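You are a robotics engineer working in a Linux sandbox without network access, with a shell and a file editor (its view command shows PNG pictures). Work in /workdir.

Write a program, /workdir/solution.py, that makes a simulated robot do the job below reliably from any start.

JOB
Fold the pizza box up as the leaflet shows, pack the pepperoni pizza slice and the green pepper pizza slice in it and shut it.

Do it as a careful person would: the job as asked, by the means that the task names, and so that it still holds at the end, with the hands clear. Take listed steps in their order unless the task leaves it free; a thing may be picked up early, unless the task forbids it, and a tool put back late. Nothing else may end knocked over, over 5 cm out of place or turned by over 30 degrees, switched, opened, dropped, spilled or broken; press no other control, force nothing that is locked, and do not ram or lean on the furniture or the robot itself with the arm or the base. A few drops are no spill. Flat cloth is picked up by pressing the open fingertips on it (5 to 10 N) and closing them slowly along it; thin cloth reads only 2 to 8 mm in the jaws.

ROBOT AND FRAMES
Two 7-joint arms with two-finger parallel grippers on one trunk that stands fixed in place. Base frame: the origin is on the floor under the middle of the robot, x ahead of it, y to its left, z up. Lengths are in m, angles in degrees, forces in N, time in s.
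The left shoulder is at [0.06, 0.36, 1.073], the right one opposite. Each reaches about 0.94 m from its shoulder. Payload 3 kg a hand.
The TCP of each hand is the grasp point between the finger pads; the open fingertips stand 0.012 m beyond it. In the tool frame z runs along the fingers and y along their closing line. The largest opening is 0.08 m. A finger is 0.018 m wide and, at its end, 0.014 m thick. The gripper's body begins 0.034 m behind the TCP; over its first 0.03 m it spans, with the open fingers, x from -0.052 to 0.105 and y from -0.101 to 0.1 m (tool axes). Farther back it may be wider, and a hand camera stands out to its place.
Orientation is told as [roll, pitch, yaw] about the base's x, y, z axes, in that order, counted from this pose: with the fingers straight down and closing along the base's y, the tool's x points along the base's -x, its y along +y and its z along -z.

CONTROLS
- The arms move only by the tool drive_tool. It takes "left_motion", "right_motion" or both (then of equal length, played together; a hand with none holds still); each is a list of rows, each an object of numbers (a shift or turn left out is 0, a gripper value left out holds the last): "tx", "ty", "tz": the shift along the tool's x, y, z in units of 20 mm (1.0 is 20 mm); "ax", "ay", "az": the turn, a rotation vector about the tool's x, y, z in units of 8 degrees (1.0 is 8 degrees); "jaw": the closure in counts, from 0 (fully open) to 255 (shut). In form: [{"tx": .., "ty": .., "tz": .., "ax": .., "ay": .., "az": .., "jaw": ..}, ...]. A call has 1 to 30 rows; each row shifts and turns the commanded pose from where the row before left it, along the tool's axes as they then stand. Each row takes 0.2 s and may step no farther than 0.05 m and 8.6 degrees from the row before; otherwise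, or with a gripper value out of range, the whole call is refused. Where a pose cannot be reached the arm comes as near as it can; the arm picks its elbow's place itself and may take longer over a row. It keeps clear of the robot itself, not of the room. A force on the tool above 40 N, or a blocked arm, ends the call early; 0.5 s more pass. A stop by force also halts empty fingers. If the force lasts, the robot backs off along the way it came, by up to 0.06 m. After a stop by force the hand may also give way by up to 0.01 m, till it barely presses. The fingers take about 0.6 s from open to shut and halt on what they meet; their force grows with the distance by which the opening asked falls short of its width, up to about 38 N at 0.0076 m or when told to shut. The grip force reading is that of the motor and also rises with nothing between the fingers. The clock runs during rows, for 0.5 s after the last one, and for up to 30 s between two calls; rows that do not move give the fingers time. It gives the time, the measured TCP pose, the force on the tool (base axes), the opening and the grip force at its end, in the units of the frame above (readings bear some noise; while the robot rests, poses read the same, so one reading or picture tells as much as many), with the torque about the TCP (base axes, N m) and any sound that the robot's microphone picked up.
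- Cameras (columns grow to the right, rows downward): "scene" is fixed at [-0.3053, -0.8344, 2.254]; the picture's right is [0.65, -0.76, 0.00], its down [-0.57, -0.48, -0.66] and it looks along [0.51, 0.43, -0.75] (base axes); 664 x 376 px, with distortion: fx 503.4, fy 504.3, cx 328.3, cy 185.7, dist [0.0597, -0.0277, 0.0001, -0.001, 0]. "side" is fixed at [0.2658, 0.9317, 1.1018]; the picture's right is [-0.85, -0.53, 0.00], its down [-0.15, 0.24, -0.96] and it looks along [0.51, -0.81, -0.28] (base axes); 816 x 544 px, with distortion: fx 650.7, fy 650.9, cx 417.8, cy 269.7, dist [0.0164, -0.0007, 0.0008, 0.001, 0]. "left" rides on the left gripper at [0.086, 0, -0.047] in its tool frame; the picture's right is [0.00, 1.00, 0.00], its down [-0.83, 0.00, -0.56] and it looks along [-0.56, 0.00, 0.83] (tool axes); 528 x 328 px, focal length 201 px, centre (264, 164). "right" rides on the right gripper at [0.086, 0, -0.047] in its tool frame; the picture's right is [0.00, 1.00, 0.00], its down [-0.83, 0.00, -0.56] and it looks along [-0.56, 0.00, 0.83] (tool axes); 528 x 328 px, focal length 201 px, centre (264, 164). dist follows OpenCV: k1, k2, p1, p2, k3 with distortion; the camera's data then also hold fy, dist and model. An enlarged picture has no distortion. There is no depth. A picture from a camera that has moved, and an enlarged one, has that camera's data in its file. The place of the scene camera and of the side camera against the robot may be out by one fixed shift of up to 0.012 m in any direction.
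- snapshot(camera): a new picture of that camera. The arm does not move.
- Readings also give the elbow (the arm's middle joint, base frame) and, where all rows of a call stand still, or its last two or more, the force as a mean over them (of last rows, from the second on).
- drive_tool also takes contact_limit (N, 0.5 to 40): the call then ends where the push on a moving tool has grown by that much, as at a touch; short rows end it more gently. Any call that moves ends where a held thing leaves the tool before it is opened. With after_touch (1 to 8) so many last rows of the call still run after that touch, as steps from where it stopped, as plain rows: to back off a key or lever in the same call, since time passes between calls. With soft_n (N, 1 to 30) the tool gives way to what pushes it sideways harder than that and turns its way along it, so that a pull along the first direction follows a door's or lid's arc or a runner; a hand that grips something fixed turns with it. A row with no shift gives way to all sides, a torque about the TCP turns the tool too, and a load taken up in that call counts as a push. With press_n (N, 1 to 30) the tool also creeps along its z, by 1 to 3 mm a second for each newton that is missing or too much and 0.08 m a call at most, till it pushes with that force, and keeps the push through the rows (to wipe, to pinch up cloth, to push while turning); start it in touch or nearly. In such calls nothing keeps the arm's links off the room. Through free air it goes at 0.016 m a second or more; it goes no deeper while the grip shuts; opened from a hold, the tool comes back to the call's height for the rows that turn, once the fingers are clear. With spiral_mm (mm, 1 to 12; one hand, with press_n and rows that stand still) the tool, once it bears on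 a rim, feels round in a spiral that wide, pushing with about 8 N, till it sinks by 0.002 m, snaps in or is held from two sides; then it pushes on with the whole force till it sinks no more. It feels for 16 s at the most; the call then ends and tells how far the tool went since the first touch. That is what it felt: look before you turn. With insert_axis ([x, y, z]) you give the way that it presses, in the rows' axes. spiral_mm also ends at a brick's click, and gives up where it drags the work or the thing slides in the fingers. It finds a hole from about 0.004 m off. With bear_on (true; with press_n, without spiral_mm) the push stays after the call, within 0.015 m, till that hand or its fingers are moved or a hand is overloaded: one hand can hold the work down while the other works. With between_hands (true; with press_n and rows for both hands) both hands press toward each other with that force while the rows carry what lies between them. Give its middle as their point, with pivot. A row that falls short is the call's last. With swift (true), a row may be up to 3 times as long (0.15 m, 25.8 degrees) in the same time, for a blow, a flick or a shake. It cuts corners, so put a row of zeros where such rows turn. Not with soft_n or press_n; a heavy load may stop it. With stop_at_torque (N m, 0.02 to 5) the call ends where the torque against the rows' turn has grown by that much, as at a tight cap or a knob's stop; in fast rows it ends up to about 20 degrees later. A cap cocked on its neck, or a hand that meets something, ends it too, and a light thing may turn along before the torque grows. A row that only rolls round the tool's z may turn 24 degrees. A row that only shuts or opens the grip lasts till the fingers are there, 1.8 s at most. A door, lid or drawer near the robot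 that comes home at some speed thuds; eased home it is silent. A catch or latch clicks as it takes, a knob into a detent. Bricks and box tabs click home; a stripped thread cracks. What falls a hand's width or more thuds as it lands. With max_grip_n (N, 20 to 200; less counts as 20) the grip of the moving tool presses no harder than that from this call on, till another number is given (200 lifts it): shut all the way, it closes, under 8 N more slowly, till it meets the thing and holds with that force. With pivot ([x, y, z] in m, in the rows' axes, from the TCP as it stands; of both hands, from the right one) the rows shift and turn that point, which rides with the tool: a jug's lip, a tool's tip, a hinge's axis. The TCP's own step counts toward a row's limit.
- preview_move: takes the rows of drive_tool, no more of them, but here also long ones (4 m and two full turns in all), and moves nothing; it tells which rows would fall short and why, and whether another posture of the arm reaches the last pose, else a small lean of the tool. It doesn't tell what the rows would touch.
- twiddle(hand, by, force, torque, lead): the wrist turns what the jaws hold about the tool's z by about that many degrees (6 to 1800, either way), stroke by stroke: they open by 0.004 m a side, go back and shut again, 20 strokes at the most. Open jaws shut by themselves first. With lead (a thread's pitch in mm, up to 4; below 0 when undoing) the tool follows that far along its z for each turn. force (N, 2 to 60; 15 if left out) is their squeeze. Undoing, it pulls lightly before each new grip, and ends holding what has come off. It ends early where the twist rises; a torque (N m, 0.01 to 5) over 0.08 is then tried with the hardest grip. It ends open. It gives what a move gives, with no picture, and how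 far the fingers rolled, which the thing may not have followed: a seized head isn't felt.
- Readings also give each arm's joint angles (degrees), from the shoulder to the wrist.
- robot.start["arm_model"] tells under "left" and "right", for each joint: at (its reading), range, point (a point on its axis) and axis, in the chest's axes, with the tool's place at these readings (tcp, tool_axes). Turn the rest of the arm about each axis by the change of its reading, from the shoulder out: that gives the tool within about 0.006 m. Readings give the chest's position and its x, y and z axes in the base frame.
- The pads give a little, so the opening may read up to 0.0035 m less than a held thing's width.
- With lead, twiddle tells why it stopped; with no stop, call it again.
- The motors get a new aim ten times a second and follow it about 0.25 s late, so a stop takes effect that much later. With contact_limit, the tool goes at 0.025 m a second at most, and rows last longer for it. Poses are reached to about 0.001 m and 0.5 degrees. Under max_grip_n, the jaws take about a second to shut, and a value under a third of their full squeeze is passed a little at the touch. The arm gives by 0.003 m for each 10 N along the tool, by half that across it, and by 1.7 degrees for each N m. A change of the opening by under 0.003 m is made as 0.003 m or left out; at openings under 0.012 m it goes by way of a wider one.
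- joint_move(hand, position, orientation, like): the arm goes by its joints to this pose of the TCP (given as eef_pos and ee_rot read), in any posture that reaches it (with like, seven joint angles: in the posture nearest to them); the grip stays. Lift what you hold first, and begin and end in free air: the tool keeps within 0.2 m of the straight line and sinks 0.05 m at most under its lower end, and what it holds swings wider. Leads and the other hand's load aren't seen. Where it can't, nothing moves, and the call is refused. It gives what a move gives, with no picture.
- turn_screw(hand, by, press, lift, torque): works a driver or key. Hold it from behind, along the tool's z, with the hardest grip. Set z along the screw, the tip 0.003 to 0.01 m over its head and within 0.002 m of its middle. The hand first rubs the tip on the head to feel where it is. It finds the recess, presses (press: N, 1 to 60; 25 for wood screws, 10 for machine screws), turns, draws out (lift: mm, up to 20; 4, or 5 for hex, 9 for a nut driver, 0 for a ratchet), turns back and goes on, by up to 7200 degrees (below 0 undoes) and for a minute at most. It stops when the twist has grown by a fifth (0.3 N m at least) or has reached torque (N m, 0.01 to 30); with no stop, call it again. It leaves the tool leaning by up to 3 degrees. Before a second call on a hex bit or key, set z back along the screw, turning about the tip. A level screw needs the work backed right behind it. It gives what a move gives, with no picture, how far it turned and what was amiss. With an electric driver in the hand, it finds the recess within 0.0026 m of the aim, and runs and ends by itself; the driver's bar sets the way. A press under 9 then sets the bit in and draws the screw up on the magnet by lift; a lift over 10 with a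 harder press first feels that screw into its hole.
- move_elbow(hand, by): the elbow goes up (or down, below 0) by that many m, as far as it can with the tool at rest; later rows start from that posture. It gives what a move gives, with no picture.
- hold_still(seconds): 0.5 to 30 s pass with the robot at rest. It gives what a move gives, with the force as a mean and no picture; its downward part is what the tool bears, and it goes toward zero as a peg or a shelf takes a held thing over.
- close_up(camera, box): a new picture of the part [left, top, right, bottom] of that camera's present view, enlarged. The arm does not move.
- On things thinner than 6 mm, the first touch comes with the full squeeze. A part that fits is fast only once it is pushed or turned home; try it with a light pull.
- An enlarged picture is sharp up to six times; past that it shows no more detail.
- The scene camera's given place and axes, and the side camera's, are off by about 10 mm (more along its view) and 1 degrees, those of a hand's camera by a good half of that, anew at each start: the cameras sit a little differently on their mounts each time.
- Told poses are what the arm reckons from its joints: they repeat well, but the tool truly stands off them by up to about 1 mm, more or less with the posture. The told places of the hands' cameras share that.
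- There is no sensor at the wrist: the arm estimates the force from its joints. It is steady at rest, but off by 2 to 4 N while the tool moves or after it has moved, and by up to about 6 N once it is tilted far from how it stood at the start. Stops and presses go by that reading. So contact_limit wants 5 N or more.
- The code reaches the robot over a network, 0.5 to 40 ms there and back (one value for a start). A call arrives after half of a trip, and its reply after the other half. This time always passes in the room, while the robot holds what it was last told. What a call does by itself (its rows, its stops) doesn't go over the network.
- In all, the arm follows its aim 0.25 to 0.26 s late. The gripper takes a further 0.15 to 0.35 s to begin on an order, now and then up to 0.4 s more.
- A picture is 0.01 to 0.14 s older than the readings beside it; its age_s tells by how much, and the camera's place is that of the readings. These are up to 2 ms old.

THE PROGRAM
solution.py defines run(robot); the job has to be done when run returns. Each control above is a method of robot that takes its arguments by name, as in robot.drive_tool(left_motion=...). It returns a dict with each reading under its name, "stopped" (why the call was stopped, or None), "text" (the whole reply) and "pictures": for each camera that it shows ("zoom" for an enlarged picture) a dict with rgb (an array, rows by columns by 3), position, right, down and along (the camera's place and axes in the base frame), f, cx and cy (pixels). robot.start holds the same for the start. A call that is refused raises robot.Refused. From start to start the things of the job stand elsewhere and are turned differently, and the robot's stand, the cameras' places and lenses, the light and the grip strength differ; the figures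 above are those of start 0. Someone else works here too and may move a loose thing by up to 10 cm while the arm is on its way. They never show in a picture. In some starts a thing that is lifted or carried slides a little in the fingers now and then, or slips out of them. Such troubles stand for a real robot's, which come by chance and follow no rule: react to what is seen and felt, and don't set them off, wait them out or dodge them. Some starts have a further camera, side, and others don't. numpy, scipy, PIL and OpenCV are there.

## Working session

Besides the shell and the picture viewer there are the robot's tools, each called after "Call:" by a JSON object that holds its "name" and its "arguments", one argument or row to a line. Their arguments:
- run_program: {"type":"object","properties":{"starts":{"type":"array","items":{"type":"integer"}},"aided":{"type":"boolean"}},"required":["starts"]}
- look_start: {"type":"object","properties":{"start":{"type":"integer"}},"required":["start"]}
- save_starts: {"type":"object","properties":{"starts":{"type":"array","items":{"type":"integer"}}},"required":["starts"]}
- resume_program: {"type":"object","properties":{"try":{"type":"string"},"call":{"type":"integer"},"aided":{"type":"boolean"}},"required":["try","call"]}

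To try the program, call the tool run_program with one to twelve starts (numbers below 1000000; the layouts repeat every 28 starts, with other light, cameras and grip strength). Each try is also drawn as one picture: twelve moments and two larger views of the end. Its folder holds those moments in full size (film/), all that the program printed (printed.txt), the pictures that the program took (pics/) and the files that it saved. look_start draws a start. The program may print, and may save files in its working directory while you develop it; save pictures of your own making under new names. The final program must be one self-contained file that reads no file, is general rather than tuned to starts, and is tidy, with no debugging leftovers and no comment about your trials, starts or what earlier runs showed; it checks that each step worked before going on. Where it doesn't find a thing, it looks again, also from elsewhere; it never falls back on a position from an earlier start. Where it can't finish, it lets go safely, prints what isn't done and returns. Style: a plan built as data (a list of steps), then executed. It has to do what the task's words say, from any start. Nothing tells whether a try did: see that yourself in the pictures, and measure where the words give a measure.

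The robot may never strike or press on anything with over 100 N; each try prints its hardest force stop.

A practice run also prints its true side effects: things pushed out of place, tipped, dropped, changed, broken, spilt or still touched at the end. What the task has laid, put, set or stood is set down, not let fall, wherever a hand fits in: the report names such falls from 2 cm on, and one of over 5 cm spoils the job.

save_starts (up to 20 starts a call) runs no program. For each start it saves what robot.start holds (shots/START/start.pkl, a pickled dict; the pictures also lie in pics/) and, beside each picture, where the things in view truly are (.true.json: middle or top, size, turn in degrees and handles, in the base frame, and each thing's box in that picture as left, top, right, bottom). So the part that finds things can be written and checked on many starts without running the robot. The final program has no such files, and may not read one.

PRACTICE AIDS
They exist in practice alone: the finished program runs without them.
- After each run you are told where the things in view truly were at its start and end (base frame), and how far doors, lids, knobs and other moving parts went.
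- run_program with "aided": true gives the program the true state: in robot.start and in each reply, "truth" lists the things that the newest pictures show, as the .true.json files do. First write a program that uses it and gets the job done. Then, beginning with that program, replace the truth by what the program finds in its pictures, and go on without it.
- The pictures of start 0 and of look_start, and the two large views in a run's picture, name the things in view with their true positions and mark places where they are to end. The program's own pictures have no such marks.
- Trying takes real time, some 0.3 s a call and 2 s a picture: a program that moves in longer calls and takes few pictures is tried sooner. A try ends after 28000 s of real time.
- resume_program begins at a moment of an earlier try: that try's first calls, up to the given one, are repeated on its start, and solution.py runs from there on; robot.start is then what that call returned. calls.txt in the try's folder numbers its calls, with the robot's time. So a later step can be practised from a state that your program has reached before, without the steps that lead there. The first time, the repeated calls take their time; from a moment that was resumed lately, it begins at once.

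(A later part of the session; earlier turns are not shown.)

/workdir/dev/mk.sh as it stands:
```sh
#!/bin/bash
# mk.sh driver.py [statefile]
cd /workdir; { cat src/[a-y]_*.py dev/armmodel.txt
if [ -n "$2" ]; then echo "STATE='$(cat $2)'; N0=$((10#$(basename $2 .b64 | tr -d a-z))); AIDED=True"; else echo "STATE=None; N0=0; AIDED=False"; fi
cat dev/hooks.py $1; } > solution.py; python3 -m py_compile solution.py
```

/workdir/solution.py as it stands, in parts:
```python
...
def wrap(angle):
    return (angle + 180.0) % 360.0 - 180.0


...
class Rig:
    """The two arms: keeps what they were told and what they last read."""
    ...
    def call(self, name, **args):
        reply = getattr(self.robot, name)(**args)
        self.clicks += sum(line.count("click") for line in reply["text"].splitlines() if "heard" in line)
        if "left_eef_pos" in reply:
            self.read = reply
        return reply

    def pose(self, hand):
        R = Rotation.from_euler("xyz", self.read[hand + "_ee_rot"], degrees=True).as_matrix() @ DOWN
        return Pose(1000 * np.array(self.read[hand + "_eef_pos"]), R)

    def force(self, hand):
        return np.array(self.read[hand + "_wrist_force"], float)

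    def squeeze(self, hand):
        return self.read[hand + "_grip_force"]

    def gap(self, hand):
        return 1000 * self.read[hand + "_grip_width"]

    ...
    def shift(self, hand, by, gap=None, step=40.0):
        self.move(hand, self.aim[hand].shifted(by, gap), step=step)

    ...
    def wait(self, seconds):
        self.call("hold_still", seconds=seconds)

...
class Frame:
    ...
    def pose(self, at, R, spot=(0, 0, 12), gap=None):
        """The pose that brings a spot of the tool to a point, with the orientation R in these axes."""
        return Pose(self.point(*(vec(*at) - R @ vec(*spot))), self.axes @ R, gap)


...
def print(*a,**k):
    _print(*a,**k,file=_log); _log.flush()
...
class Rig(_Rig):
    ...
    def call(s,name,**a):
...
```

```bash
cd /workdir; for d in 106 107 108 109 110 111; do echo "=== $d"; python3 - runs/${d}_start1018/solution.py <<'P'
import sys
t=open(sys.argv[1]).read()
print(t[t.rindex("except Exception:\n        import traceback")+100:][:1500])
P
cut -c1-200 runs/${d}_start1018/log.txt | head -40; done; cat runs/114_start300?/log.txt | cut -c1-120
```

```text
=== 106
 jaws(s,hand,gap,rows=3):
    if gap>52: return _jaws(s,hand,gap,rows)
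    raise Enough()
Rig.jaws=jaws
def run(robot):
    cell=Cell(robot)
    try: pack_slice(cell)
    except Enough: pass
    rig=cell.rig
    def go(g,n):
        t=rig.read['clock']
        r=_Rig.call(rig,'drive_tool',right_motion=[dict(jaw=255*(1-g/80))]*n)
        return '%s%.1f/%.1f(%.1fs)'%('STOP'+r['stopped'][14:17] if r['stopped'] else '',rig.gap('right'),rig.squeeze('right'),rig.read['clock']-t)
    def still():
        _Rig.call(rig,'hold_still',seconds=0.5); return '%.1f/%.1f'%(rig.gap('right'),rig.squeeze('right'))
    for n in (4,1,2,8):
        for k in range(7):
            print(n,go(58,3),go(54.7,3),'|',go(51.3,n),still(),still())

SLICE pepperoni [ 700.9 -191.1  766. ] -93.00000000000001 0.85 err [-0.9 -0.1  5.   0. ]
SLICE pepperoni [ 700.9 -192.   766. ] -93.00000000000001 0.81 err [ 0.1 -0.1  5.   0. ]
4 58.1/0.0(1.1s) 55.0/0.0(1.1s) | 51.9/2.5(1.4s) 52.1/2.7 52.1/2.5
4 58.1/0.1(1.3s) 55.0/0.1(1.1s) | 51.7/4.2(1.3s) 51.7/3.2 51.5/2.9
4 58.5/0.0(1.3s) 54.6/0.0(1.1s) | STOP 4 51.5/2.9(1.6s) 51.7/2.8 51.7/3.1
4 58.5/0.0(1.3s) 54.6/0.1(1.1s) | 51.5/3.6(1.4s) 51.3/3.2 51.3/3.3
4 58.3/0.1(1.3s) 54.1/0.0(1.1s) | STOP 4 44.4/5.0(1.1s) 52.4/2.9 44.4/7.3
4 58.3/0.1(1.1s) 54.1/0.1(1.1s) | 51.5/3.3(1.4s) 51.7/3.3 51.7/3.3
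4 58.5/0.2(1.5s) 54.6/0.1(1.1s) | STOP 4 51.0/3.1(1.4s) 51.3/3.2 51.3/3.0
1 58.3/0.1(1.3s) 54.3/0.0(1.2s) | STOP 1 51.7/24.1(1.0s) 51.7/1.7 52.4/3.1
1 58.3/0.1(1.5s) 54.3/0.1(1.1s) | 51.5/2.8(1.3s) 51.5/2.7 51.5/2.9
1 58.5/0.1(1.5s) 54.6/0.0(1.1s) | STOP 1 44.4/7.0(1.1s) 52.1/3.1 52.1/3.2
1 58.3/0.0(1.5s) 55.2/0.1(1.1s) | STOP 1 44.4/7.4(1.1s) 51.7/6.4 51.3/2.4
1 58.3/0.2(1.5s) 55.2/0.1(1.1s) | STOP 1 44.7/7.6(1.1s) 52.1/3.0 51.9/2.7
1 58.1/0.0(1.4s) 55.0/0.1(1.1s) | 52.4/2.5(1.2s) 52.4/3.0 52.4/3.1
1 58.3/0.0(1.5s) 54.3/0.0(1.2s) | 51.5/2.7(1.2s) 51.7/2.6 51.7/3.8
2 57.6/0.0(1.5s) 54.8/0.1(1.2s) | 51.7/3.6(0.9s) 51.7/3.2 51.5/2.8
2 57.4/0.1(1.3s) 54.6/0.0(1.2s) | 51.5/2.9(1.4s) 51.7/3.2 51.7/3.3
2 57.6/0.1(1.5s) 54.6/0.1(1.1s) | STOP 2 50.6/3.3(1.1s) 50.6/3.2 50.6/3.2
2 58.3/0.0(1.3s) 54.3/0.1(1.1s) | STOP 2 51.5/2.9(1.3s) 51.5/3.2 51.7/3.3
2 57.4/0.0(1.3s) 54.6/0.1(1.1s) | 51.0/2.5(0.9s) 51.3/3.2 51.3/3.1
2 58.3/0.0(1.3s) 54.3/0.1(1.1s) | 51.5/0.0(1.4s) 57.2/3.5 46.6/12.2
2 57.9/0.2(1.4s) 54.8/0.0(1.1s) | 51.5/1.5(1.4s) 51.5/1.7 51.7/2.3
8 57.6/0.1(1.6s) 54.8/0.1(1.1s) | 51.0/2.6(2.1s) 51.0/2.7 50.8/2.1
8 57.9/0.0(1.3s) 55.0/0.1(1.2s) | 51.7/2.5(2.1s) 51.7/2.4 51.7/2.6
8 57.9/0.0(1.3s) 54.8/0.1(1.2s) | STOP 4 50.6/3.2(0.9s) 50.4/2.6 50.8/3.8
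8 57.9/0.1(1.5s) 54.8/0.1(1.1s) | 52.1/3.3(2.1s) 52.4/2.8 52.1/3.6
8 58.3/0.1(1.5s) 54.3/0.1(1.1s) | STOP 5 44.4/6.6(1.1s) 51.7/0.2 51.0/2.1
8 58.3/0.0(1.5s) 54.3/0.0(1.1s) | 51.9/2.1(2.1s) 51.9/2.2 51.9/2.2
8 57.9/0.1(1.4s) 55.0/0.0(1.1s) | 51.9/2.5(2.1s) 51.7/2.3 51.7/1.7
=== 107
 jaws(s,hand,gap,rows=3):
    if gap>52: return _jaws(s,hand,gap,rows)
    raise Enough()
Rig.jaws=jaws
def run(robot):
    cell=Cell(robot)
    try: pack_slice(cell)
    except Enough: pass
    rig=cell.rig
    def rd(r): return '%s%.1f/%.1f'%('S'+r['stopped'][15:17].strip()+':' if r['stopped'] else '',rig.gap('right'),rig.squeeze('right'))
    def go(g,n): return rd(_Rig.call(rig,'drive_tool',right_motion=[dict(jaw=255*(1-g/80))]*n))
    def det(): return rd(_Rig.call(rig,'drive_tool',right_motion=[dict(tx=0.005*(-1)**k) for k in range(4)]))
    for g in (53.2,52.6,52.0,51.3,50.5):
        for k in range(10):
            go(g+7,3); a=go(g+3.5,3)
            print(g,a,'|',go(g,4),'|',det(),det(),det())

SLICE pepperoni [ 701.  -190.6  766. ] -93.00000000000001 0.85 
SLICE pepperoni [ 701.9 -191.6  766. ] -93.00000000000001 0.81 
53.2 57.0/0.1 | 53.7/1.7 | 53.7/1.3 53.7/1.6 53.7/1.3
53.2 56.8/0.0 | 51.9/1.8 | 51.7/0.8 51.7/1.6 52.1/2.5
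53.2 57.2/0.0 | 51.7/2.0 | 51.7/2.5 51.9/2.5 51.9/2.4
53.2 57.0/0.0 | 53.9/2.4 | 53.9/2.6 53.9/3.1 53.9/2.5
53.2 57.0/0.0 | 53.9/2.2 | 53.9/2.9 53.9/2.1 53.9/2.2
53.2 57.0/0.0 | 53.9/2.5 | 53.9/2.5 53.9/2.1 53.9/2.2
53.2 57.0/0.1 | 53.9/2.9 | 53.9/2.8 53.9/2.5 53.9/2.8
53.2 57.0/0.1 | 53.9/2.8 | 53.9/2.4 53.9/2.2 53.9/2.3
53.2 57.0/0.0 | 53.9/2.4 | 53.9/2.4 53.9/2.3 53.9/2.1
53.2 57.0/0.1 | 53.9/2.4 | 53.9/3.0 53.9/2.4 53.9/2.1
52.6 56.1/0.0 | 52.6/0.7 | 53.5/2.9 53.5/2.8 53.5/2.4
52.6 56.3/0.1 | 53.7/3.2 | 53.9/3.1 53.9/3.4 53.9/3.1
52.6 55.9/0.1 | S4:45.8/7.0 | 53.5/2.7 53.5/2.9 53.5/2.6
52.6 56.5/0.0 | 53.0/0.0 | 53.0/2.0 53.0/2.4 53.0/2.5
52.6 56.1/0.0 | 53.0/2.6 | 53.2/2.7 53.2/2.7 53.0/2.3
52.6 56.1/0.0 | 53.0/2.4 | 53.0/2.1 53.5/3.5 53.5/3.2
52.6 56.3/0.0 | 53.7/3.0 | 53.9/3.0 53.9/2.8 53.9/4.2
52.6 55.9/0.1 | 52.4/0.0 | 53.7/3.1 53.7/3.2 53.7/2.8
52.6 55.7/0.0 | S4:45.3/5.7 | 53.7/2.8 53.7/3.4 53.7/3.3
52.6 56.5/0.1 | S2:45.8/6.8 | 62.5/0.0 53.5/1.5 52.8/0.1
52.0 55.9/0.0 | 51.9/0.9 | 52.8/2.1 53.0/2.9 53.0/3.2
52.0 56.1/0.0 | S2:45.1/6.7 | 46.2/8.9 51.7/0.7 53.0/3.1
52.0 55.2/0.1 | S4:51.9/2.2 | 51.9/2.7 52.1/3.2 52.1/2.8
52.0 55.0/0.1 | S4:51.7/2.1 | 51.9/2.5 51.9/3.1 52.1/3.2
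52.0 55.0/0.0 | 52.6/2.0 | 52.1/0.2 52.1/2.8 51.9/2.8
52.0 55.9/0.0 | 51.9/3.3 | 52.1/3.5 51.9/3.2 51.9/3.5
52.0 55.0/0.1 | S4:45.1/7.1 | 48.6/14.4 48.0/14.1 48.6/14.0
52.0 55.4/0.0 | 52.1/3.2 | 52.1/3.4 52.1/3.7 52.4/3.5
52.0 55.2/0.1 | S4:51.7/3.0 | 52.1/3.8 51.9/3.2 51.9/3.4
52.0 55.0/0.1 | S4:45.1/6.2 | 52.6/2.9 S2:51.7/0.0 53.0/2.8
51.3 55.0/0.0 | S4:44.4/7.0 | 51.0/18.9 51.7/3.3 51.7/3.0
51.3 54.8/0.1 | S4:51.0/3.4 | 51.0/3.7 50.8/3.7 51.0/3.0
51.3 55.0/0.1 | 52.4/2.9 | 52.4/3.3 52.4/3.7 52.4/3.4
51.3 54.3/0.1 | S4:44.4/7.0 | 52.6/2.9 51.3/3.7 51.3/3.4
51.3 55.2/0.0 | S4:44.7/7.7 | 51.7/1.5 51.9/1.6 51.9/2.6
51.3 55.0/0.2 | 51.9/2.5 | 51.9/2.0 51.9/2.5 51.9/2.2
51.3 55.0/0.0 | 51.9/2.2 | 51.9/2.2 51.9/3.0 51.9/2.6
51.3 55.0/0.1 | 51.9/2.5 | 51.7/2.1 51.9/2.4 51.7/2.2
=== 108
.2,52.6)
def run(robot):
    cell=Cell(robot); rig=cell.rig; name='pepperoni'
    where=sight_slice(cell,name)
    clasp=Clasp(min((-90, 90), key=lambda yaw: abs(wrap(where.yaw + yaw - 40))))
    home=where
    cell.travel('right', clasp.pose(where, 70, 70), [clasp.pose(where)])
    def rd(r): return '%s%.1f/%.1f'%('S'+r['stopped'][15:17].strip()+':' if r['stopped'] else '',rig.gap('right'),rig.squeeze('right'))
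    def go(g,n): return rd(_Rig.call(rig,'drive_tool',right_motion=[dict(jaw=255*(1-g/80))]*n))
    def truth():
        rig.call('snapshot',camera='right'); t=rig.T[name+' pizza slice']; return Frame(1000*np.array(t['centre'])+5*Z,t['yaw']),t['tilt']
    for g in GAPS:
      for k in range(8):
        where,_=truth()
        rig.move('right', clasp.pose(where, 25,62), clasp.pose(where, 4), step=12)
        rig.move('right', rig.settle('right', clasp.pose(where, 3))(clasp.pose(where)), step=2)
        go(g+7,3); go(g+3.6,3); a=go(g,4)
        aim=rig.aim['right']=rig.aim['right'].shifted(0); aim.gap=None
        z0=rig.pose('right').p[2]-where.origin[2]
        off,up=aim.shifted(8*Z),aim.shifted(30*Z); far=up.shifted(vec(0,100,0))
        path=aim.towards(off,4,8)+off.towards(up,18,8)+up.towards(far,35,8)+far.towards(up,35,8)+[up]*8
        n=rig.n; rig.patience=5; rig.play({'right':path})
        f,tilt=truth(); b='%.1f/%.1f'%(rig.gap('right'),rig.squeeze('right'))
        print(g,a,'|',b,'sunk %.1f tilt %d calls %d'%(rig.pose('right').p[2]-f.origin[2]-z0,tilt,rig.n
SLICE pepperoni [ 701.  -190.6  766. ] -93.00000000000001 0.85 err [-1.4 -0.1  5.   0. ]
53.2 53.5/1.1 | 53.9/2.7 sunk 0.2 tilt 0 calls 2
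53.2 53.2/0.6 | 53.9/2.9 sunk 0.4 tilt 0 calls 2
53.2 53.2/0.2 | 53.9/2.5 sunk 0.4 tilt 0 calls 2
53.2 53.2/1.2 | 53.9/2.3 sunk 0.2 tilt 0 calls 2
53.2 53.2/1.1 | 53.9/2.4 sunk 0.5 tilt 0 calls 2
53.2 53.2/0.0 | 53.9/2.4 sunk 0.8 tilt 0 calls 2
53.2 53.2/0.6 | 53.9/2.8 sunk 1.0 tilt 0 calls 2
53.2 53.0/0.2 | 53.9/2.5 sunk 1.0 tilt 0 calls 2
51.3 52.1/2.4 | 52.6/3.9 sunk 2.1 tilt 0 calls 2
STOP 512 drive_tool stopped in row 7 (right hand): the held thing left the tool; [(array([-1.,  0., -0.]), 51.5)]
51.3 51.7/3.2 | 51.7/2.9 sunk 2.1 tilt 0 calls 4
STOP 516 drive_tool stopped in row 4 (right hand): the held thing left the tool; [(array([-0., -1., -1.]), 51.3)]
51.3 51.9/2.3 | 52.6/3.0 sunk 1.7 tilt 0 calls 2
51.3 S4:44.7/7.3 | 51.7/1.2 sunk 4.8 tilt 0 calls 2
STOP 543 drive_tool stopped in row 3 (right hand): the held thing left the tool; [(array([-0.,  1., -3.]), 51.5)]
51.3 51.7/3.3 | 51.7/2.4 sunk 3.0 tilt 0 calls 4
STOP 547 drive_tool stopped in row 4 (right hand): the held thing left the tool; [(array([2., 2., 0.]), 51.3)]
STOP 549 drive_tool stopped in row 1 (right hand): the held thing left the tool; [(array([ 2.,  1., -1.]), 51.0)]
51.3 S4:48.8/2.6 | 51.3/0.0 sunk 32.6 tilt 20 calls 2
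HANDS near 566 -20
SHORT 567 right hand out of reach, approached as far as the arm can: row 7 (row 7: the arm would meet the other arm; short by 0.022 m and 0.0 degrees)
CLEAR 567 (45, -14, 268, 158)
=== 109
g.wait
def wait(s,t):
    a='%.1f/%.1f'%(s.gap('right'),s.squeeze('right')); _wait(s,t); print('[%.1f: %s > %.1f/%.1f]'%(s.aim['right'].gap,a,s.gap('right'),s.squeeze('right')),end=' ')
Rig.wait=wait
def run(robot):
    cell=Cell(robot); rig=cell.rig; cell.park('left')
    name=max(SLICES,key=lambda each: Clasp(90).spare(cell, cell.slices[each]))
    where=sight_slice(cell,name)
    clasp=Clasp(min((-90, 90), key=lambda yaw: abs(wrap(where.yaw + yaw - 40)))); clasp.name=name
    home=where; rng=np.random.default_rng(1)
    cell.travel('right', clasp.pose(where, 70, 70), [clasp.pose(where)])
    def truth():
        rig.call('snapshot',camera='right'); t=rig.T[name+' pizza slice']; return Frame(1000*np.array(t['centre'])+5*Z,t['yaw']),t['tilt']
    for k in range(20):
        where,_=truth(); e=rng.normal(size=3)*(1.5,2,0.7)
        where=Frame(where.point(e[0],e[1],0),where.yaw+e[2])
        rig.move('right', clasp.pose(where, 25,70), clasp.pose(where, 4), step=12)
        rig.move('right', rig.settle('right', clasp.pose(where, 3))(clasp.pose(where)), step=2)
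        clasp.close(cell)
        aim=rig.aim['right']
        z0=rig.pose('right').p[2]-where.origin[2]
        off,up=aim.shifted(8*Z),aim.shifted(40*Z); far=up.shifted(vec(-100,0,0))
        path=aim.towards(off,4,8)+off.towards(up,18,8)+up.towards(far,35,8)+far.towards(up,35,8)+[up]*8
        n=rig.n; rig.patience=5; rig.play({'right':path})
        f,tilt=truth(); b='%.1f/%.1f'%(rig.gap('right'),rig.squeeze('right')
SLICE pepperoni [ 701.  -190.6  766. ] -93.00000000000001 0.85 err [-1.4 -0.1  5.   0. ]
[53.3: 53.2/0.2 > 53.2/0.3] [53.0: 51.3/0.4 > 51.3/0.5] [52.7: 52.6/0.7 > 52.6/1.5] | 53.5/3.5 sunk 0.8 tilt 0 calls 2 [0.5 1.6 0.2]
[53.3: 52.1/3.3 > 52.4/3.3] [53.3: 52.1/2.4 > 52.1/2.9] [53.3: 53.9/1.9 > 53.9/2.0] | 53.9/1.7 sunk 0.1 tilt 0 calls 2 [-2.   1.8  0.3]
[53.3: 53.9/2.5 > 53.9/2.7] | 53.9/2.0 sunk -0.1 tilt 0 calls 2 [-0.8  1.2  0.3]
[53.3: 53.7/1.6 > 53.7/1.5] | 53.7/1.4 sunk -0.2 tilt 0 calls 2 [0.4 0.1 0.4]
[53.3: 51.7/1.3 > 51.7/1.3] [53.3: 51.9/2.6 > 52.1/2.4] [53.3: 53.9/2.4 > 53.9/2.0] | 53.9/1.6 sunk 0.3 tilt 0 calls 2 [-1.1 -0.3 -0.3]
[53.3: 53.9/3.0 > 53.9/2.0] | 53.9/2.2 sunk -0.1 tilt 0 calls 2 [ 0.9  0.1 -0.2]
[53.3: 53.7/1.6 > 53.7/1.9] | 53.7/1.5 sunk 1.3 tilt 0 calls 2 [-1.2 -0.5  0. ]
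[53.3: 53.5/1.2 > 53.5/1.4] | 53.5/0.9 sunk 1.3 tilt 0 calls 2 [-0.4  2.6  0.7]
[53.3: 52.1/2.8 > 52.1/3.0] [53.3: 53.9/2.6 > 53.9/1.7] | 53.9/2.0 sunk 0.0 tilt 0 calls 2 [-4.1 -3.8 -0.1]
[53.3: 53.9/1.9 > 53.9/2.3] | 53.9/2.3 sunk -0.6 tilt 0 calls 2 [-0.6  0.4  0.2]
[53.3: 53.7/1.5 > 53.7/2.1] | 53.9/2.5 sunk -0.2 tilt 0 calls 2 [ 3.2 -2.2 -0.3]
[53.3: 53.7/1.3 > 53.7/1.6] | 53.7/1.8 sunk 0.5 tilt 0 calls 2 [3.1 1.3 0.5]
[53.3: 51.9/2.2 > 51.7/2.0] [53.3: 53.9/2.1 > 53.7/2.3] | 53.9/2.8 sunk 0.1 tilt 0 calls 2 [-0.8 -3.3  0.1]
[53.3: 53.7/1.8 > 53.7/1.4] | 53.7/2.0 sunk 0.3 tilt 0 calls 2 [ 0.2 -2.5 -0.5]
[53.3: 51.5/1.3 > 54.6/0.2] [53.0: 52.8/0.9 > 52.8/0.9] [52.7: 51.5/1.6 > 51.5/1.5] [52.7: 53.2/1.6 > 53.0/1.4] | 53.7/2.9 sunk 0.7 tilt 0 calls 2 [-0.1 -1.9 -0.1]
[53.3: 51.7/1.7 > 51.5/1.2] [53.3: 51.5/1.2 > 54.3/0.1] [53.0: 51.7/2.2 > 52.1/2.8] [53.0: 51.9/3.2 > 52.1/3.3] [53.0: 52.4/3.3 > 52.1/3.1] [53.0: 52.1/3.2 > 52.4/4.2] [53.0: 52.1/3.1 > 52.1/2.5] [53.
=== 110
  cell=Cell(robot); rig=cell.rig; cell.park('left')
    name=max(SLICES,key=lambda each: Clasp(90).spare(cell, cell.slices[each]))
    where=sight_slice(cell,name)
    clasp=Clasp(min((-90, 90), key=lambda yaw: abs(wrap(where.yaw + yaw - 40)))); clasp.name=name
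    rng=np.random.default_rng(1)
    cell.travel('right', clasp.pose(where, 70, 70), [clasp.pose(where)])
    def rd(r): return '%s%.1f/%.1f'%('S'+r['stopped'][15:17].strip()+':' if r['stopped'] else '',rig.gap('right'),rig.squeeze('right'))
    def go(g,n): return rd(_Rig.call(rig,'drive_tool',right_motion=[dict(jaw=255*(1-g/80))]*n))
    def still(t=0.5): return rd(_Rig.call(rig,'hold_still',seconds=t))
    def truth():
        rig.call('snapshot',camera='right'); t=rig.T[name+' pizza slice']; return Frame(1000*np.array(t['centre'])+5*Z,t['yaw']),t['tilt']
    for pre,n in (((60.5,56.9),4),((70,),1),((60.5,56.9),1)):
        print('air',pre,n,[ (go(66,3),[go(p,n) for p in pre],go(53.3,n))[-1] for k in range(5)])
    rig.move('right', clasp.pose(where, 25,70), clasp.pose(where, 4), step=12)
    true=rig.settle('right', clasp.pose(where, 3))
    for pre,n in (((),1),((60.5,56.9),1),((60.5,56.9),4),((58,),1)):
      for k in range(8):
        where,_=truth(); e=rng.normal(size=3)*(1.5,6,0.7)
        rig.move('right',true(clasp.pose(Frame(where.point(e[0],e[1],0),where.yaw+e[2]),0,66)),step=4)
        print(pre,n,[go(p,n) for p in pre],go(53.3,n),still(),still(),still(1),e); go(66,2)

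SLICE pepperoni [ 700.9 -191.1  766. ] -93.00000000000001 0.85 err [-0.9 -0.1  5.   0. ]
air (60.5, 56.9) 4 ['53.0/0.1', '53.0/0.0', '53.0/0.0', '53.0/0.0', '53.0/0.1']
air (70,) 1 ['53.0/0.0', '53.0/0.0', '53.0/0.1', '53.0/0.0', '53.0/0.0']
air (60.5, 56.9) 1 ['53.0/0.1', '53.0/0.1', '53.0/0.0', '53.0/0.1', '53.0/0.2']
() 1 [] 53.5/0.9 53.2/1.0 53.2/0.3 53.2/1.2 [0.5 4.9 0.2]
() 1 [] 53.7/1.1 53.7/0.1 53.7/1.0 53.7/1.0 [-2.   5.4  0.3]
() 1 [] 51.7/0.9 51.7/1.5 51.7/1.7 51.5/1.4 [-0.8  3.5  0.3]
() 1 [] 51.7/1.2 51.7/1.0 51.7/1.4 51.7/1.4 [0.4 0.2 0.4]
() 1 [] 51.7/2.3 51.7/1.7 51.7/1.5 51.7/1.8 [-1.1 -1.  -0.3]
() 1 [] 52.1/2.5 52.4/2.9 52.4/4.0 52.1/3.3 [ 0.9  0.2 -0.2]
() 1 [] 51.7/1.6 51.9/2.8 51.9/2.5 51.9/1.6 [-1.2 -1.5  0. ]
() 1 [] 53.5/1.6 53.5/1.2 53.5/1.5 53.5/1.5 [-0.4  7.8  0.7]
(60.5, 56.9) 1 ['60.5/0.4', '56.5/0.1'] 51.7/1.9 51.9/2.9 51.9/2.1 51.9/2.6 [ -4.1 -11.3  -0.1]
(60.5, 56.9) 1 ['60.1/0.0', '57.0/0.0'] 53.7/1.7 53.7/2.3 53.7/1.4 53.7/0.9 [-0.6  1.3  0.2]
(60.5, 56.9) 1 ['60.7/0.6', '56.8/0.1'] 51.7/1.4 51.7/1.6 51.7/2.1 51.7/1.5 [ 3.2 -6.7 -0.3]
(60.5, 56.9) 1 ['60.7/0.0', '56.8/0.2'] 51.7/1.7 51.7/0.9 51.7/1.9 51.7/1.9 [3.1 3.9 0.5]
(60.5, 56.9) 1 ['60.7/0.1', '56.8/0.1'] 52.4/3.5 52.4/3.9 52.4/3.5 52.4/2.4 [-0.8 -9.9  0.1]
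(60.5, 56.9) 1 ['60.3/0.1', '57.2/0.1'] 51.9/1.8 51.7/1.5 51.7/1.7 51.7/1.9 [ 0.2 -7.4 -0.5]
(60.5, 56.9) 1 ['60.7/0.1', '56.8/0.0'] 51.9/2.3 51.9/2.1 51.9/3.0 52.1/2.3 [-0.1 -5.7 -0.1]
(60.5, 56.9) 1 ['60.1/0.1', '57.0/0.1'] 53.9/2.0 53.9/1.8 53.9/2.1 53.9/2.0 [ 0.1  0.2 -0.4]
(60.5, 56.9) 4 ['60.9/0.1', '57.0/0.1'] 53.7/1.4 53.7/1.6 53.7/2.0 53.7/2.2 [0.9 5.3 0.2]
(60.5, 56.9) 4 ['60.7/0.2', '56.8/0.1'] 51.7/1.6 51.7/2.0 51.9/1.7 51.9/2.4 [-1.2  4.4 -0.4]
(60.5, 56.9) 4 ['60.1/0.0', '57.0/0.0'] 53.7/1.7 53.9/1.5 53.9/1.9 53.7/1.5 [ 1.3 -6.4  0.6]
(60.5, 56.9) 4 ['60.7/0.0', '56.8/0.0'] 51.7/1.4 51.7/2.0 51.7/1.2 51.7/1.6 [-0.  -7.5 -0.2]
(60.5, 56.9) 4 ['60.7/0.1', '56.8/0.0'] 51.7/1.8 51.7/1.3 51.7/1.5 51.7/1.3 [ 0.1  1.6 -0.7]
(60.5, 56.9) 4 ['60.7/0.1', '57.0/0.3'] 53.9/2.6 53.9/2.6 53.9/2.9 53.9/2.4 [-1.7  1.2 -0.3]
(60.5, 56.9) 4 ['60.9/0.1', '57.0/0.1'] 53.7/2.1 53.7/1.4 53.7/1.1 53.7/1.6 [ 0.4  4.6 -1.2]
(60.5, 56.9) 4 ['60.7/0.0', '56.8/0.0'] 51.7/1.7 51.7/1.7 51.7/2.1 51.7/1.7 [ 0.4  7.3 -0.2]
(58,) 1 ['57.6/0.1'] 51.7/1.4 51.7/1.6 51.9/2.1 51.7/0.7 [-1.2  4.5  0.2]
(58,) 1 ['57.9/0.0'] 53.5/1.8 53.5/1.5 53.7/1.6 53.5/1.8 [ 1.3 -2.1 -1. ]
(58,) 1 ['57.4/0.1'] 51.9/2.3 51.7/1.4 51.7/1.7 51.7/1.8 [-0.2 -2.7  0.5]
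(58,) 1 ['57.9/0.1'] 51.7/1.9 51.7/1.3 51.7/2.3 51.7/0.9 [ 0.3 -9.8 -0.8]
(58,) 1 ['57.9/0.0'] 53.7/1.8 53.7/1.5 53.7/1.8 53.5/1.5 [ 1.3  4.1 -0.4]
(58,) 1 ['57.6/0.0'] 51.7/2.2 51.7/1.5 51.7/2.1 51.7/1.5 [-0.   2.7  0.3]
(58,) 1 ['57.9/0.0'] 51.7/2.3 52.1/2.5 51.9/2.8 52.1/2.4 [ 1.3  1.5 -0.1]
(58,) 1 ['58.1/0.1'] 53.7/2.0 53.7/1.8 53.7/1.2 53.7/1.7 [-0.4  6.3 -1.6]
=== 111
robot):
    cell=Cell(robot); rig=cell.rig; cell.park('left')
    name=max(SLICES,key=lambda each: Clasp(90).spare(cell, cell.slices[each]))
    where=sight_slice(cell,name)
    clasp=Clasp(min((-90, 90), key=lambda yaw: abs(wrap(where.yaw + yaw - 40)))); clasp.name=name
    home=where; rng=np.random.default_rng(2)
    cell.travel('right', clasp.pose(where, 70, 70), [clasp.pose(where)])
    def truth():
        rig.call('snapshot',camera='right'); t=rig.T[name+' pizza slice']; return Frame(1000*np.array(t['centre'])+5*Z,t['yaw']),t['tilt']
    def st(): return '%.1f/%.1f'%(rig.gap('right'),rig.squeeze('right'))
    for k in range(24):
        where,_=truth(); e=rng.normal(size=3)*(1.5,2,0.7)
        where=Frame(where.point(e[0],e[1],0),where.yaw+e[2])
        rig.move('right', clasp.pose(where, 25,70), clasp.pose(where, 4), step=12)
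        rig.move('right', rig.settle('right', clasp.pose(where, 3))(clasp.pose(where)), step=2)
        rig.jaws('right',53.3,4); a=st(); rig.wait(1.5); b0=st()
        aim=rig.aim['right']=Pose(rig.aim['right'].p,rig.aim['right'].R)
        z0=rig.pose('right').p[2]-where.origin[2]
        off,up=aim.shifted(8*Z),aim.shifted(40*Z); far=up.shifted(vec(-100,0,0))
        path=aim.towards(off,4,8)+off.towards(up,18,8)+up.towards(far,35,8)+far.towards(up,35,8)+[up]*8
        n=rig.n; rig.patience=5; rig.play({'right':path})
        f,tilt=truth(); b=st()
        sunk=rig.pose('right').p[2]-f.origin[2]-z0
        print(a,b0,'|',b,'sunk %.1f tilt %d ca
SLICE pepperoni [ 700.9 -191.1  766. ] -93.00000000000001 0.85 err [-0.9 -0.1  5.   0. ]
53.7/1.9 53.7/1.4 | 53.9/1.8 sunk 0.5 tilt 0 calls 2 [ 0.3 -1.  -0.3]
53.0/0.5 53.0/0.9 | 53.9/2.1 sunk 0.9 tilt 0 calls 2 [-3.7  3.6  0.8]
53.2/0.4 53.5/1.2 | 53.9/2.1 sunk 0.9 tilt 0 calls 2 [-0.5  1.5  0.2]
53.2/0.6 53.2/1.1 | 53.7/1.9 sunk 0.9 tilt 0 calls 2 [-0.8  2.  -0.2]
53.9/0.2 53.7/0.2 | 53.5/0.0 sunk 40.7 tilt 9 calls 2 [-0.5 -1.6  0.3]
51.5/0.7 51.5/1.1 | 51.7/1.7 sunk 2.2 tilt 9 calls 2 [-0.1  1.1 -0.4]
51.7/1.5 51.7/1.2 | 51.9/1.9 sunk 1.8 tilt 0 calls 2 [ 0.2 -1.8  0.6]
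53.5/1.2 53.5/1.5 | 53.7/1.6 sunk 0.8 tilt 0 calls 2 [0.3 0.7 0.3]
51.7/0.7 51.7/1.1 | 51.9/2.1 sunk 0.9 tilt 0 calls 2 [-1.5  1.6  1.4]
53.2/0.8 53.2/0.7 | 53.7/1.2 sunk 1.4 tilt 0 calls 2 [-2.5 -3.5 -1.1]
51.7/1.6 51.7/1.0 | 51.9/1.8 sunk 1.6 tilt 0 calls 2 [1.3 0.3 0.8]
53.5/1.8 53.5/1.3 | 53.7/1.7 sunk 1.6 tilt 0 calls 2 [1.1 0.4 0.2]
53.2/1.4 53.2/1.3 | 53.5/1.8 sunk 1.0 tilt 0 calls 2 [-0.3  1.7 -0.8]
51.7/0.9 51.7/0.5 | 51.7/1.0 sunk 0.3 tilt 0 calls 2 [-0.6  0.5  1.3]
54.6/0.0 54.6/0.1 | 54.6/0.1 sunk 39.9 tilt 0 calls 2 [-1.1 -2.2 -0.4]
51.7/0.6 51.7/0.9 | 51.7/0.9 sunk 0.0 tilt 0 calls 2 [ 1.5 -0.5  0.9]
54.3/0.1 54.3/0.0 | 54.3/0.0 sunk 39.5 tilt 0 calls 2 [-2.8  2.3  0.7]
54.6/0.0 54.6/0.0 | 54.6/0.1 sunk 39.8 tilt 0 calls 2 [-2.1  0.3  0.9]
51.7/0.6 51.7/0.5 | 51.9/2.1 sunk 1.2 tilt 1 calls 2 [0.1 2.  1.7]
53.7/1.9 53.9/2.2 | 53.9/2.3 sunk 0.8 tilt 0 calls 2 [ 0.4 -0.6 -0.5]
53.0/0.5 53.2/0.6 | 53.7/1.6 sunk 0.7 tilt 0 calls 2 [ 1.  -0.4 -0.1]
51.7/1.5 51.9/2.1 | 52.1/2.0 sunk 1.5 tilt 0 calls 2 [-0.2  1.3 -0.7]
51.7/0.7 51.7/1.6 | 52.1/2.1 sunk 2.4 tilt 1 calls 2 [-2.3 -4.9  0.8]
54.6/0.0 54.6/0.0 | 54.6/0.1 sunk 39.7 tilt 0 calls 2 [ 0.1  3.  -0. ]
53.0/0.7 | 53.7/2.4 sunk 2.3 tilt 0 calls 2 [0. 1.]
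53.7/2.4 | 54.0/3.1 sunk 1.4 tilt 0 calls 2 [1. 0.]
53.2/1.0 | 54.0/3.5 sunk 0.1 tilt 0 calls 2 [0. 0.]
53.5/1.6 | 54.0/3.7 sunk 0.9 tilt 1 calls 2 [0. 0.]
53.2/0.9 | 53.6/2.1 sunk 5.7 tilt 0 calls 2 [0. 0.]
51.8/2.5 | 52.2/3.7 sunk 2.4 tilt 0 calls 2 [0. 0.]
53.2/0.7 | 53.9/3.4 sunk 1.6 tilt 0 calls 2 [1. 0.]
53.9/2.7 | 53.9/3.4 sunk 0.2 tilt 0 calls 2 [ 0. -1.]
53.8/2.1 | 54.0/2.3 sunk 0.4 tilt 0 calls 2 [ 0. -1.]
54.0/1.9 | 54.0/1.6 sunk 0.2 tilt 0 calls 2 [ 0. -1.]
54.0/2.0 | 54.0/2.2 sunk 0.6 tilt 0 calls 2 [ 0. -1.]
54.0/1.8 | 54.0/2.1 sunk 2.7 tilt 0 calls 2 [0. 0.]
53.2/0.7 | 53.8/3.2 sunk 1.3 tilt 0 calls 2 [-1.  0.]
53.2/0.7 | 54.0/2.8 sunk 1.0 tilt 0 calls 2 [0. 0.]
53.6/2.3 | 53.8/3.7 sunk 1.6 tilt 0 calls 2 [0. 1.]
53.2/1.6 | 53.6/3.0 sunk 1.1 tilt 0 calls 2 [-1.  0.]
53.0/0.5 | 54.0/2.9 sunk 2.1 tilt 0 calls 2 [-1.  0.]
53.4/1.6 | 54.0/2.6 sunk 0.6 tilt 0 calls 2 [-1.  0.]
53.0/0.8 | 54.0/2.6 sunk 1.1 tilt 0 calls 2 [ 0. -1.]
53.8/1.9 | 53.9/2.9 sunk 1.3 tilt 0 calls 2 [ 0. -1.]
54.0/2.5 | 54.0/2.0 sunk -0.1 tilt 0 calls 2 [-1.  1.]
53.4/0.9 | 54.0/2.5 sunk 0.1 tilt 0 calls 2 [0. 0.]
53.9/2.6 | 54.0/2.7 sunk 0.1 tilt 0 calls 2 [1. 0.]
53.2/0.5 | 54.0/2.5 sunk 1.7 tilt 0 calls 2 [ 0. -1.]
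53.3/1.3 | 53.3/1.5 sunk 1.4 tilt 0 calls 2 [0. 0.]
53.6/1.9 | 54.1/3.1 sunk 0.4 tilt 0 calls 2 [0. 0.]
53.3/1.5 | 53.8/2.7 sunk 1.9 tilt 0 calls 2 [0. 1.]
53.8/1.5 | 53.8/0.0 sunk 66.1 tilt 0 calls 2 [0. 0.]
53.6/1.4 | 54.0/2.7 sunk 1.3 tilt 0 calls 2 [-1.  0.]
54.0/2.8 | 54.0/3.0 sunk 0.4 tilt 0 calls 2 [-1.  1.]
53.6/2.1 | 53.6/1.2 sunk 6.4 tilt 0 calls 2 [0. 1.]
52.0/2.8 | 51.8/2.3 sunk 2.1 tilt 0 calls 2 [-1.  0.]
53.4/1.8 | 54.1/2.9 sunk 0.4 tilt 0 calls 2 [ 1. -1.]
53.0/0.6 | 53.7/2.7 sunk 1.8 tilt 0 calls 2 [1. 0.]
53.4/1.4 | 54.1/2.5 sunk 0.8 tilt 0 calls 2 [ 1. -1.]
53.7/2.4 | 54.1/3.5 sunk 0.4 tilt 0 calls 2 [ 1. -1.]
53.0/0.5 | 53.8/3.1 sunk 1.4 tilt 0 calls 2 [ 0. -1.]
53.3/1.8 | 53.5/3.0 sunk 1.1 tilt 0 calls 2 [-1.  0.]
53.8/1.1 | 54.0/1.7 sunk 1.7 tilt 0 calls 2 [0. 0.]
53.0/1.0 | 53.5/3.1 sunk 1.5 tilt 0 calls 2 [-1. -1.]
```

```bash
cd /workdir; cat > dev/y01.py <<'E'
def run(robot):
    rig=Rig(robot); h='right'
    def st(): return '%.1f/%.1f'%(rig.gap(h),rig.squeeze(h))
    def tr(name='pepperoni'):
        rig.call('snapshot',camera='right'); t=rig.T[name+' pizza slice']; p=rig.pose(h)
        return (1000*np.array(t['centre'])-p.p)@p.R, round(wrap(2*(t['yaw']-np.degrees(np.arctan2(p.R[1,0],p.R[0,0])))-180)/2,1), t['tilt']
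    print(st(),rig.pose(h).p,rig.force(h),tr())
    rig.shift(h,8*Z,step=4); print(st(),tr())
    for k in range(4):
        rig.wait(0.5); print(st(),end=' ')
    print(tr())
    for k in range(3):
        rig.shift(h,18*Z,step=18); print(st(),tr())
    for k in range(4):
        rig.shift(h,35*V*(-1)**k,step=35); print(st(),tr())
E
dev/mk.sh dev/y01.py; sed -i 's/AIDED=False/AIDED=True/' solution.py
```

```text
(no output)
```

Call:
{"name": "resume_program", "arguments": {
  "try": "122_start1042",
  "call": 443,
  "aided": true
}}

```text
start 1042: the program ran to its end; ended at 953 s after 22 calls; force stops 0; side effects: pepperoni slice is still touched; picture: runs/125_start1042/film.png
truly, at the start (base frame, m): pizza box middle [0.691, 0.119, 0.741], turned 36.0 degrees; pepperoni pizza slice middle [0.704, -0.26, 0.761], turned -46.0 degrees; pizza box inside top [0.69, 0.121, 0.743], turned 36.0 degrees; green pepper pizza slice middle [0.825, -0.156, 0.761], turned -51.0 degrees; pizza box lid middle [0.551, 0.31, 0.741], turned to -0.0 degrees (shut 90.0, open 0.0); pizza box left lid wing middle [0.464, 0.25, 0.741], turned to 0.0 degrees (shut 90.0, open 0.0); pizza box back wall middle [0.619, 0.217, 0.741], turned to -0.0 degrees (shut 90.0, open 0.0); pizza box left back ear middle [0.526, 0.148, 0.741], turned to 0.0 degrees (shut 90.0, open 0.0); pizza box lid flap middle [0.486, 0.4, 0.741], turned to 0.0 degrees (shut 90.0, open 0.0); pizza box right lid wing middle [0.635, 0.375, 0.741], turned to 0.0 degrees (shut 90.0, open 0.0); pizza box right back ear middle [0.713, 0.285, 0.741], turned to 0.0 degrees (shut 90.0, open 0.0); pizza box left side middle [0.597, 0.051, 0.741], turned to 0.0 degrees (shut 90.0, open 0.0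); pizza box left front ear middle [0.669, -0.048, 0.741], turned to -0.0 degrees (shut 90.0, open 0.0); pizza box right side middle [0.784, 0.188, 0.741], turned to 0.0 degrees (shut 90.0, open 0.0); serving board middle [0.764, -0.208, 0.746], turned -49.0 degrees
truly, at the end (base frame, m): pizza box middle [0.629, 0.091, 0.741], turned 86.0 degrees; pepperoni pizza slice middle [0.704, -0.26, 0.811], turned -47.0 degrees; pizza box inside top [0.627, 0.092, 0.743], turned 86.0 degrees; green pepper pizza slice middle [0.825, -0.156, 0.761], turned -51.0 degrees; serving board middle [0.764, -0.208, 0.746], turned -49.0 degrees; pizza box left side middle [0.623, 0.0, 0.766], turned to 90.1 degrees (shut 90.0, open 0.0); pizza box left front ear middle [0.718, 0.023, 0.765], turned to 89.6 degrees (shut 90.0, open 0.0); pizza box wall top middle [0.722, 0.086, 0.79], turned to 77.6 degrees (shut 90.0, open 0.0); pizza box left back ear middle [0.53, 0.033, 0.765], turned to 85.6 degrees (shut 90.0, open 0.0); pizza box inner wall middle [0.719, 0.086, 0.767], turned to 101.4 degrees (shut 90.0, open 0.0); pizza box front wall middle [0.726, 0.085, 0.766], turned to 89.6 degrees (shut 90.0, open 0.0); pizza box left lid wing middle [0.417, 0.008, 0.835], turned to 57.5 degrees (shut 90.0, open 0.0); pizza box right lid wing middle [0.429, 0.202, 0.834], turned to 57.2 degrees (shut 90.0, open 0.0); pizza box right front ear middle [0.726, 0.148, 0.765], turned to 89.6 degrees (shut 90.0, open 0.0); pizza box back wall middle [0.513, 0.099, 0.755], turned to 35.1 degrees (shut 90.0, open 0.0); pizza box lid flap middle [0.344, 0.11, 0.889], turned to 65.6 degrees (shut 90.0, open 0.0)
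truly, parts that move: pizza box lid turns from 90 (shut) to 0 (open) degrees: -0 at the start, -2.3 to 5.6 on the way, -1.8 at the end; pizza box left lid wing turns from 90 (shut) to 0 (open) degrees: 0 at the start, -0.2 to 99.2 on the way, 57.5 at the end; pizza box back wall turns from 90 (shut) to 0 (open) degrees: -0 at the start, -0.2 to 90.4 on the way, 35.1 at the end; pizza box left back ear turns from 90 (shut) to 0 (open) degrees: 0 at the start, -12.5 to 142 on the way, 85.6 at the end; pizza box lid flap turns from 90 (shut) to 0 (open) degrees: 0 at the start, -0.2 to 112.7 on the way, 65.6 at the end; pizza box right lid wing turns from 90 (shut) to 0 (open) degrees: 0 at the start, 0 to 98.9 on the way, 57.2 at the end; pizza box right back ear turns from 90 (shut) to 0 (open) degrees: 0 at the start, -9.9 to 144.3 on the way, 85.6 at the end; pizza box left side turns from 90 (shut) to 0 (open) degrees: 0 at the start, 0 to 140.5 on the way, 90.1 at the end
```

```bash
cd /workdir; cat runs/125_start1042/log.txt
```

```text
53.8/2.5 [ 706.3 -257.8  766. ] [-1.9 -1.1 -2.7] (array([ 3.2, -0. ,  5. ]), np.float64(0.4), 0)
53.8/3.1 (array([3.3, 0.1, 4.9]), np.float64(0.4), 0)
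53.0/0.6 53.6/1.7 53.3/1.4 53.3/1.7 (array([ 3.3,  0.2, 13.6]), np.float64(0.4), 0)
53.6/1.8 (array([ 3.7, -0.3, 14.2]), np.float64(0.4), 0)
53.6/2.1 (array([ 3. , -0.6, 13.8]), np.float64(0.5), 0)
53.3/1.2 (array([ 4.2, -0.5, 15. ]), np.float64(0.4), 0)
53.6/2.1 (array([ 3.8, -0.2, 15.2]), np.float64(0.4), 0)
53.3/2.2 (array([ 3.4,  0.5, 15.3]), np.float64(-0.5), 0)
53.3/1.1 (array([ 3.2,  0. , 15.8]), np.float64(0.5), 0)
53.3/0.9 (array([ 3.9, -0.1, 16.3]), np.float64(-0.5), 0)
```

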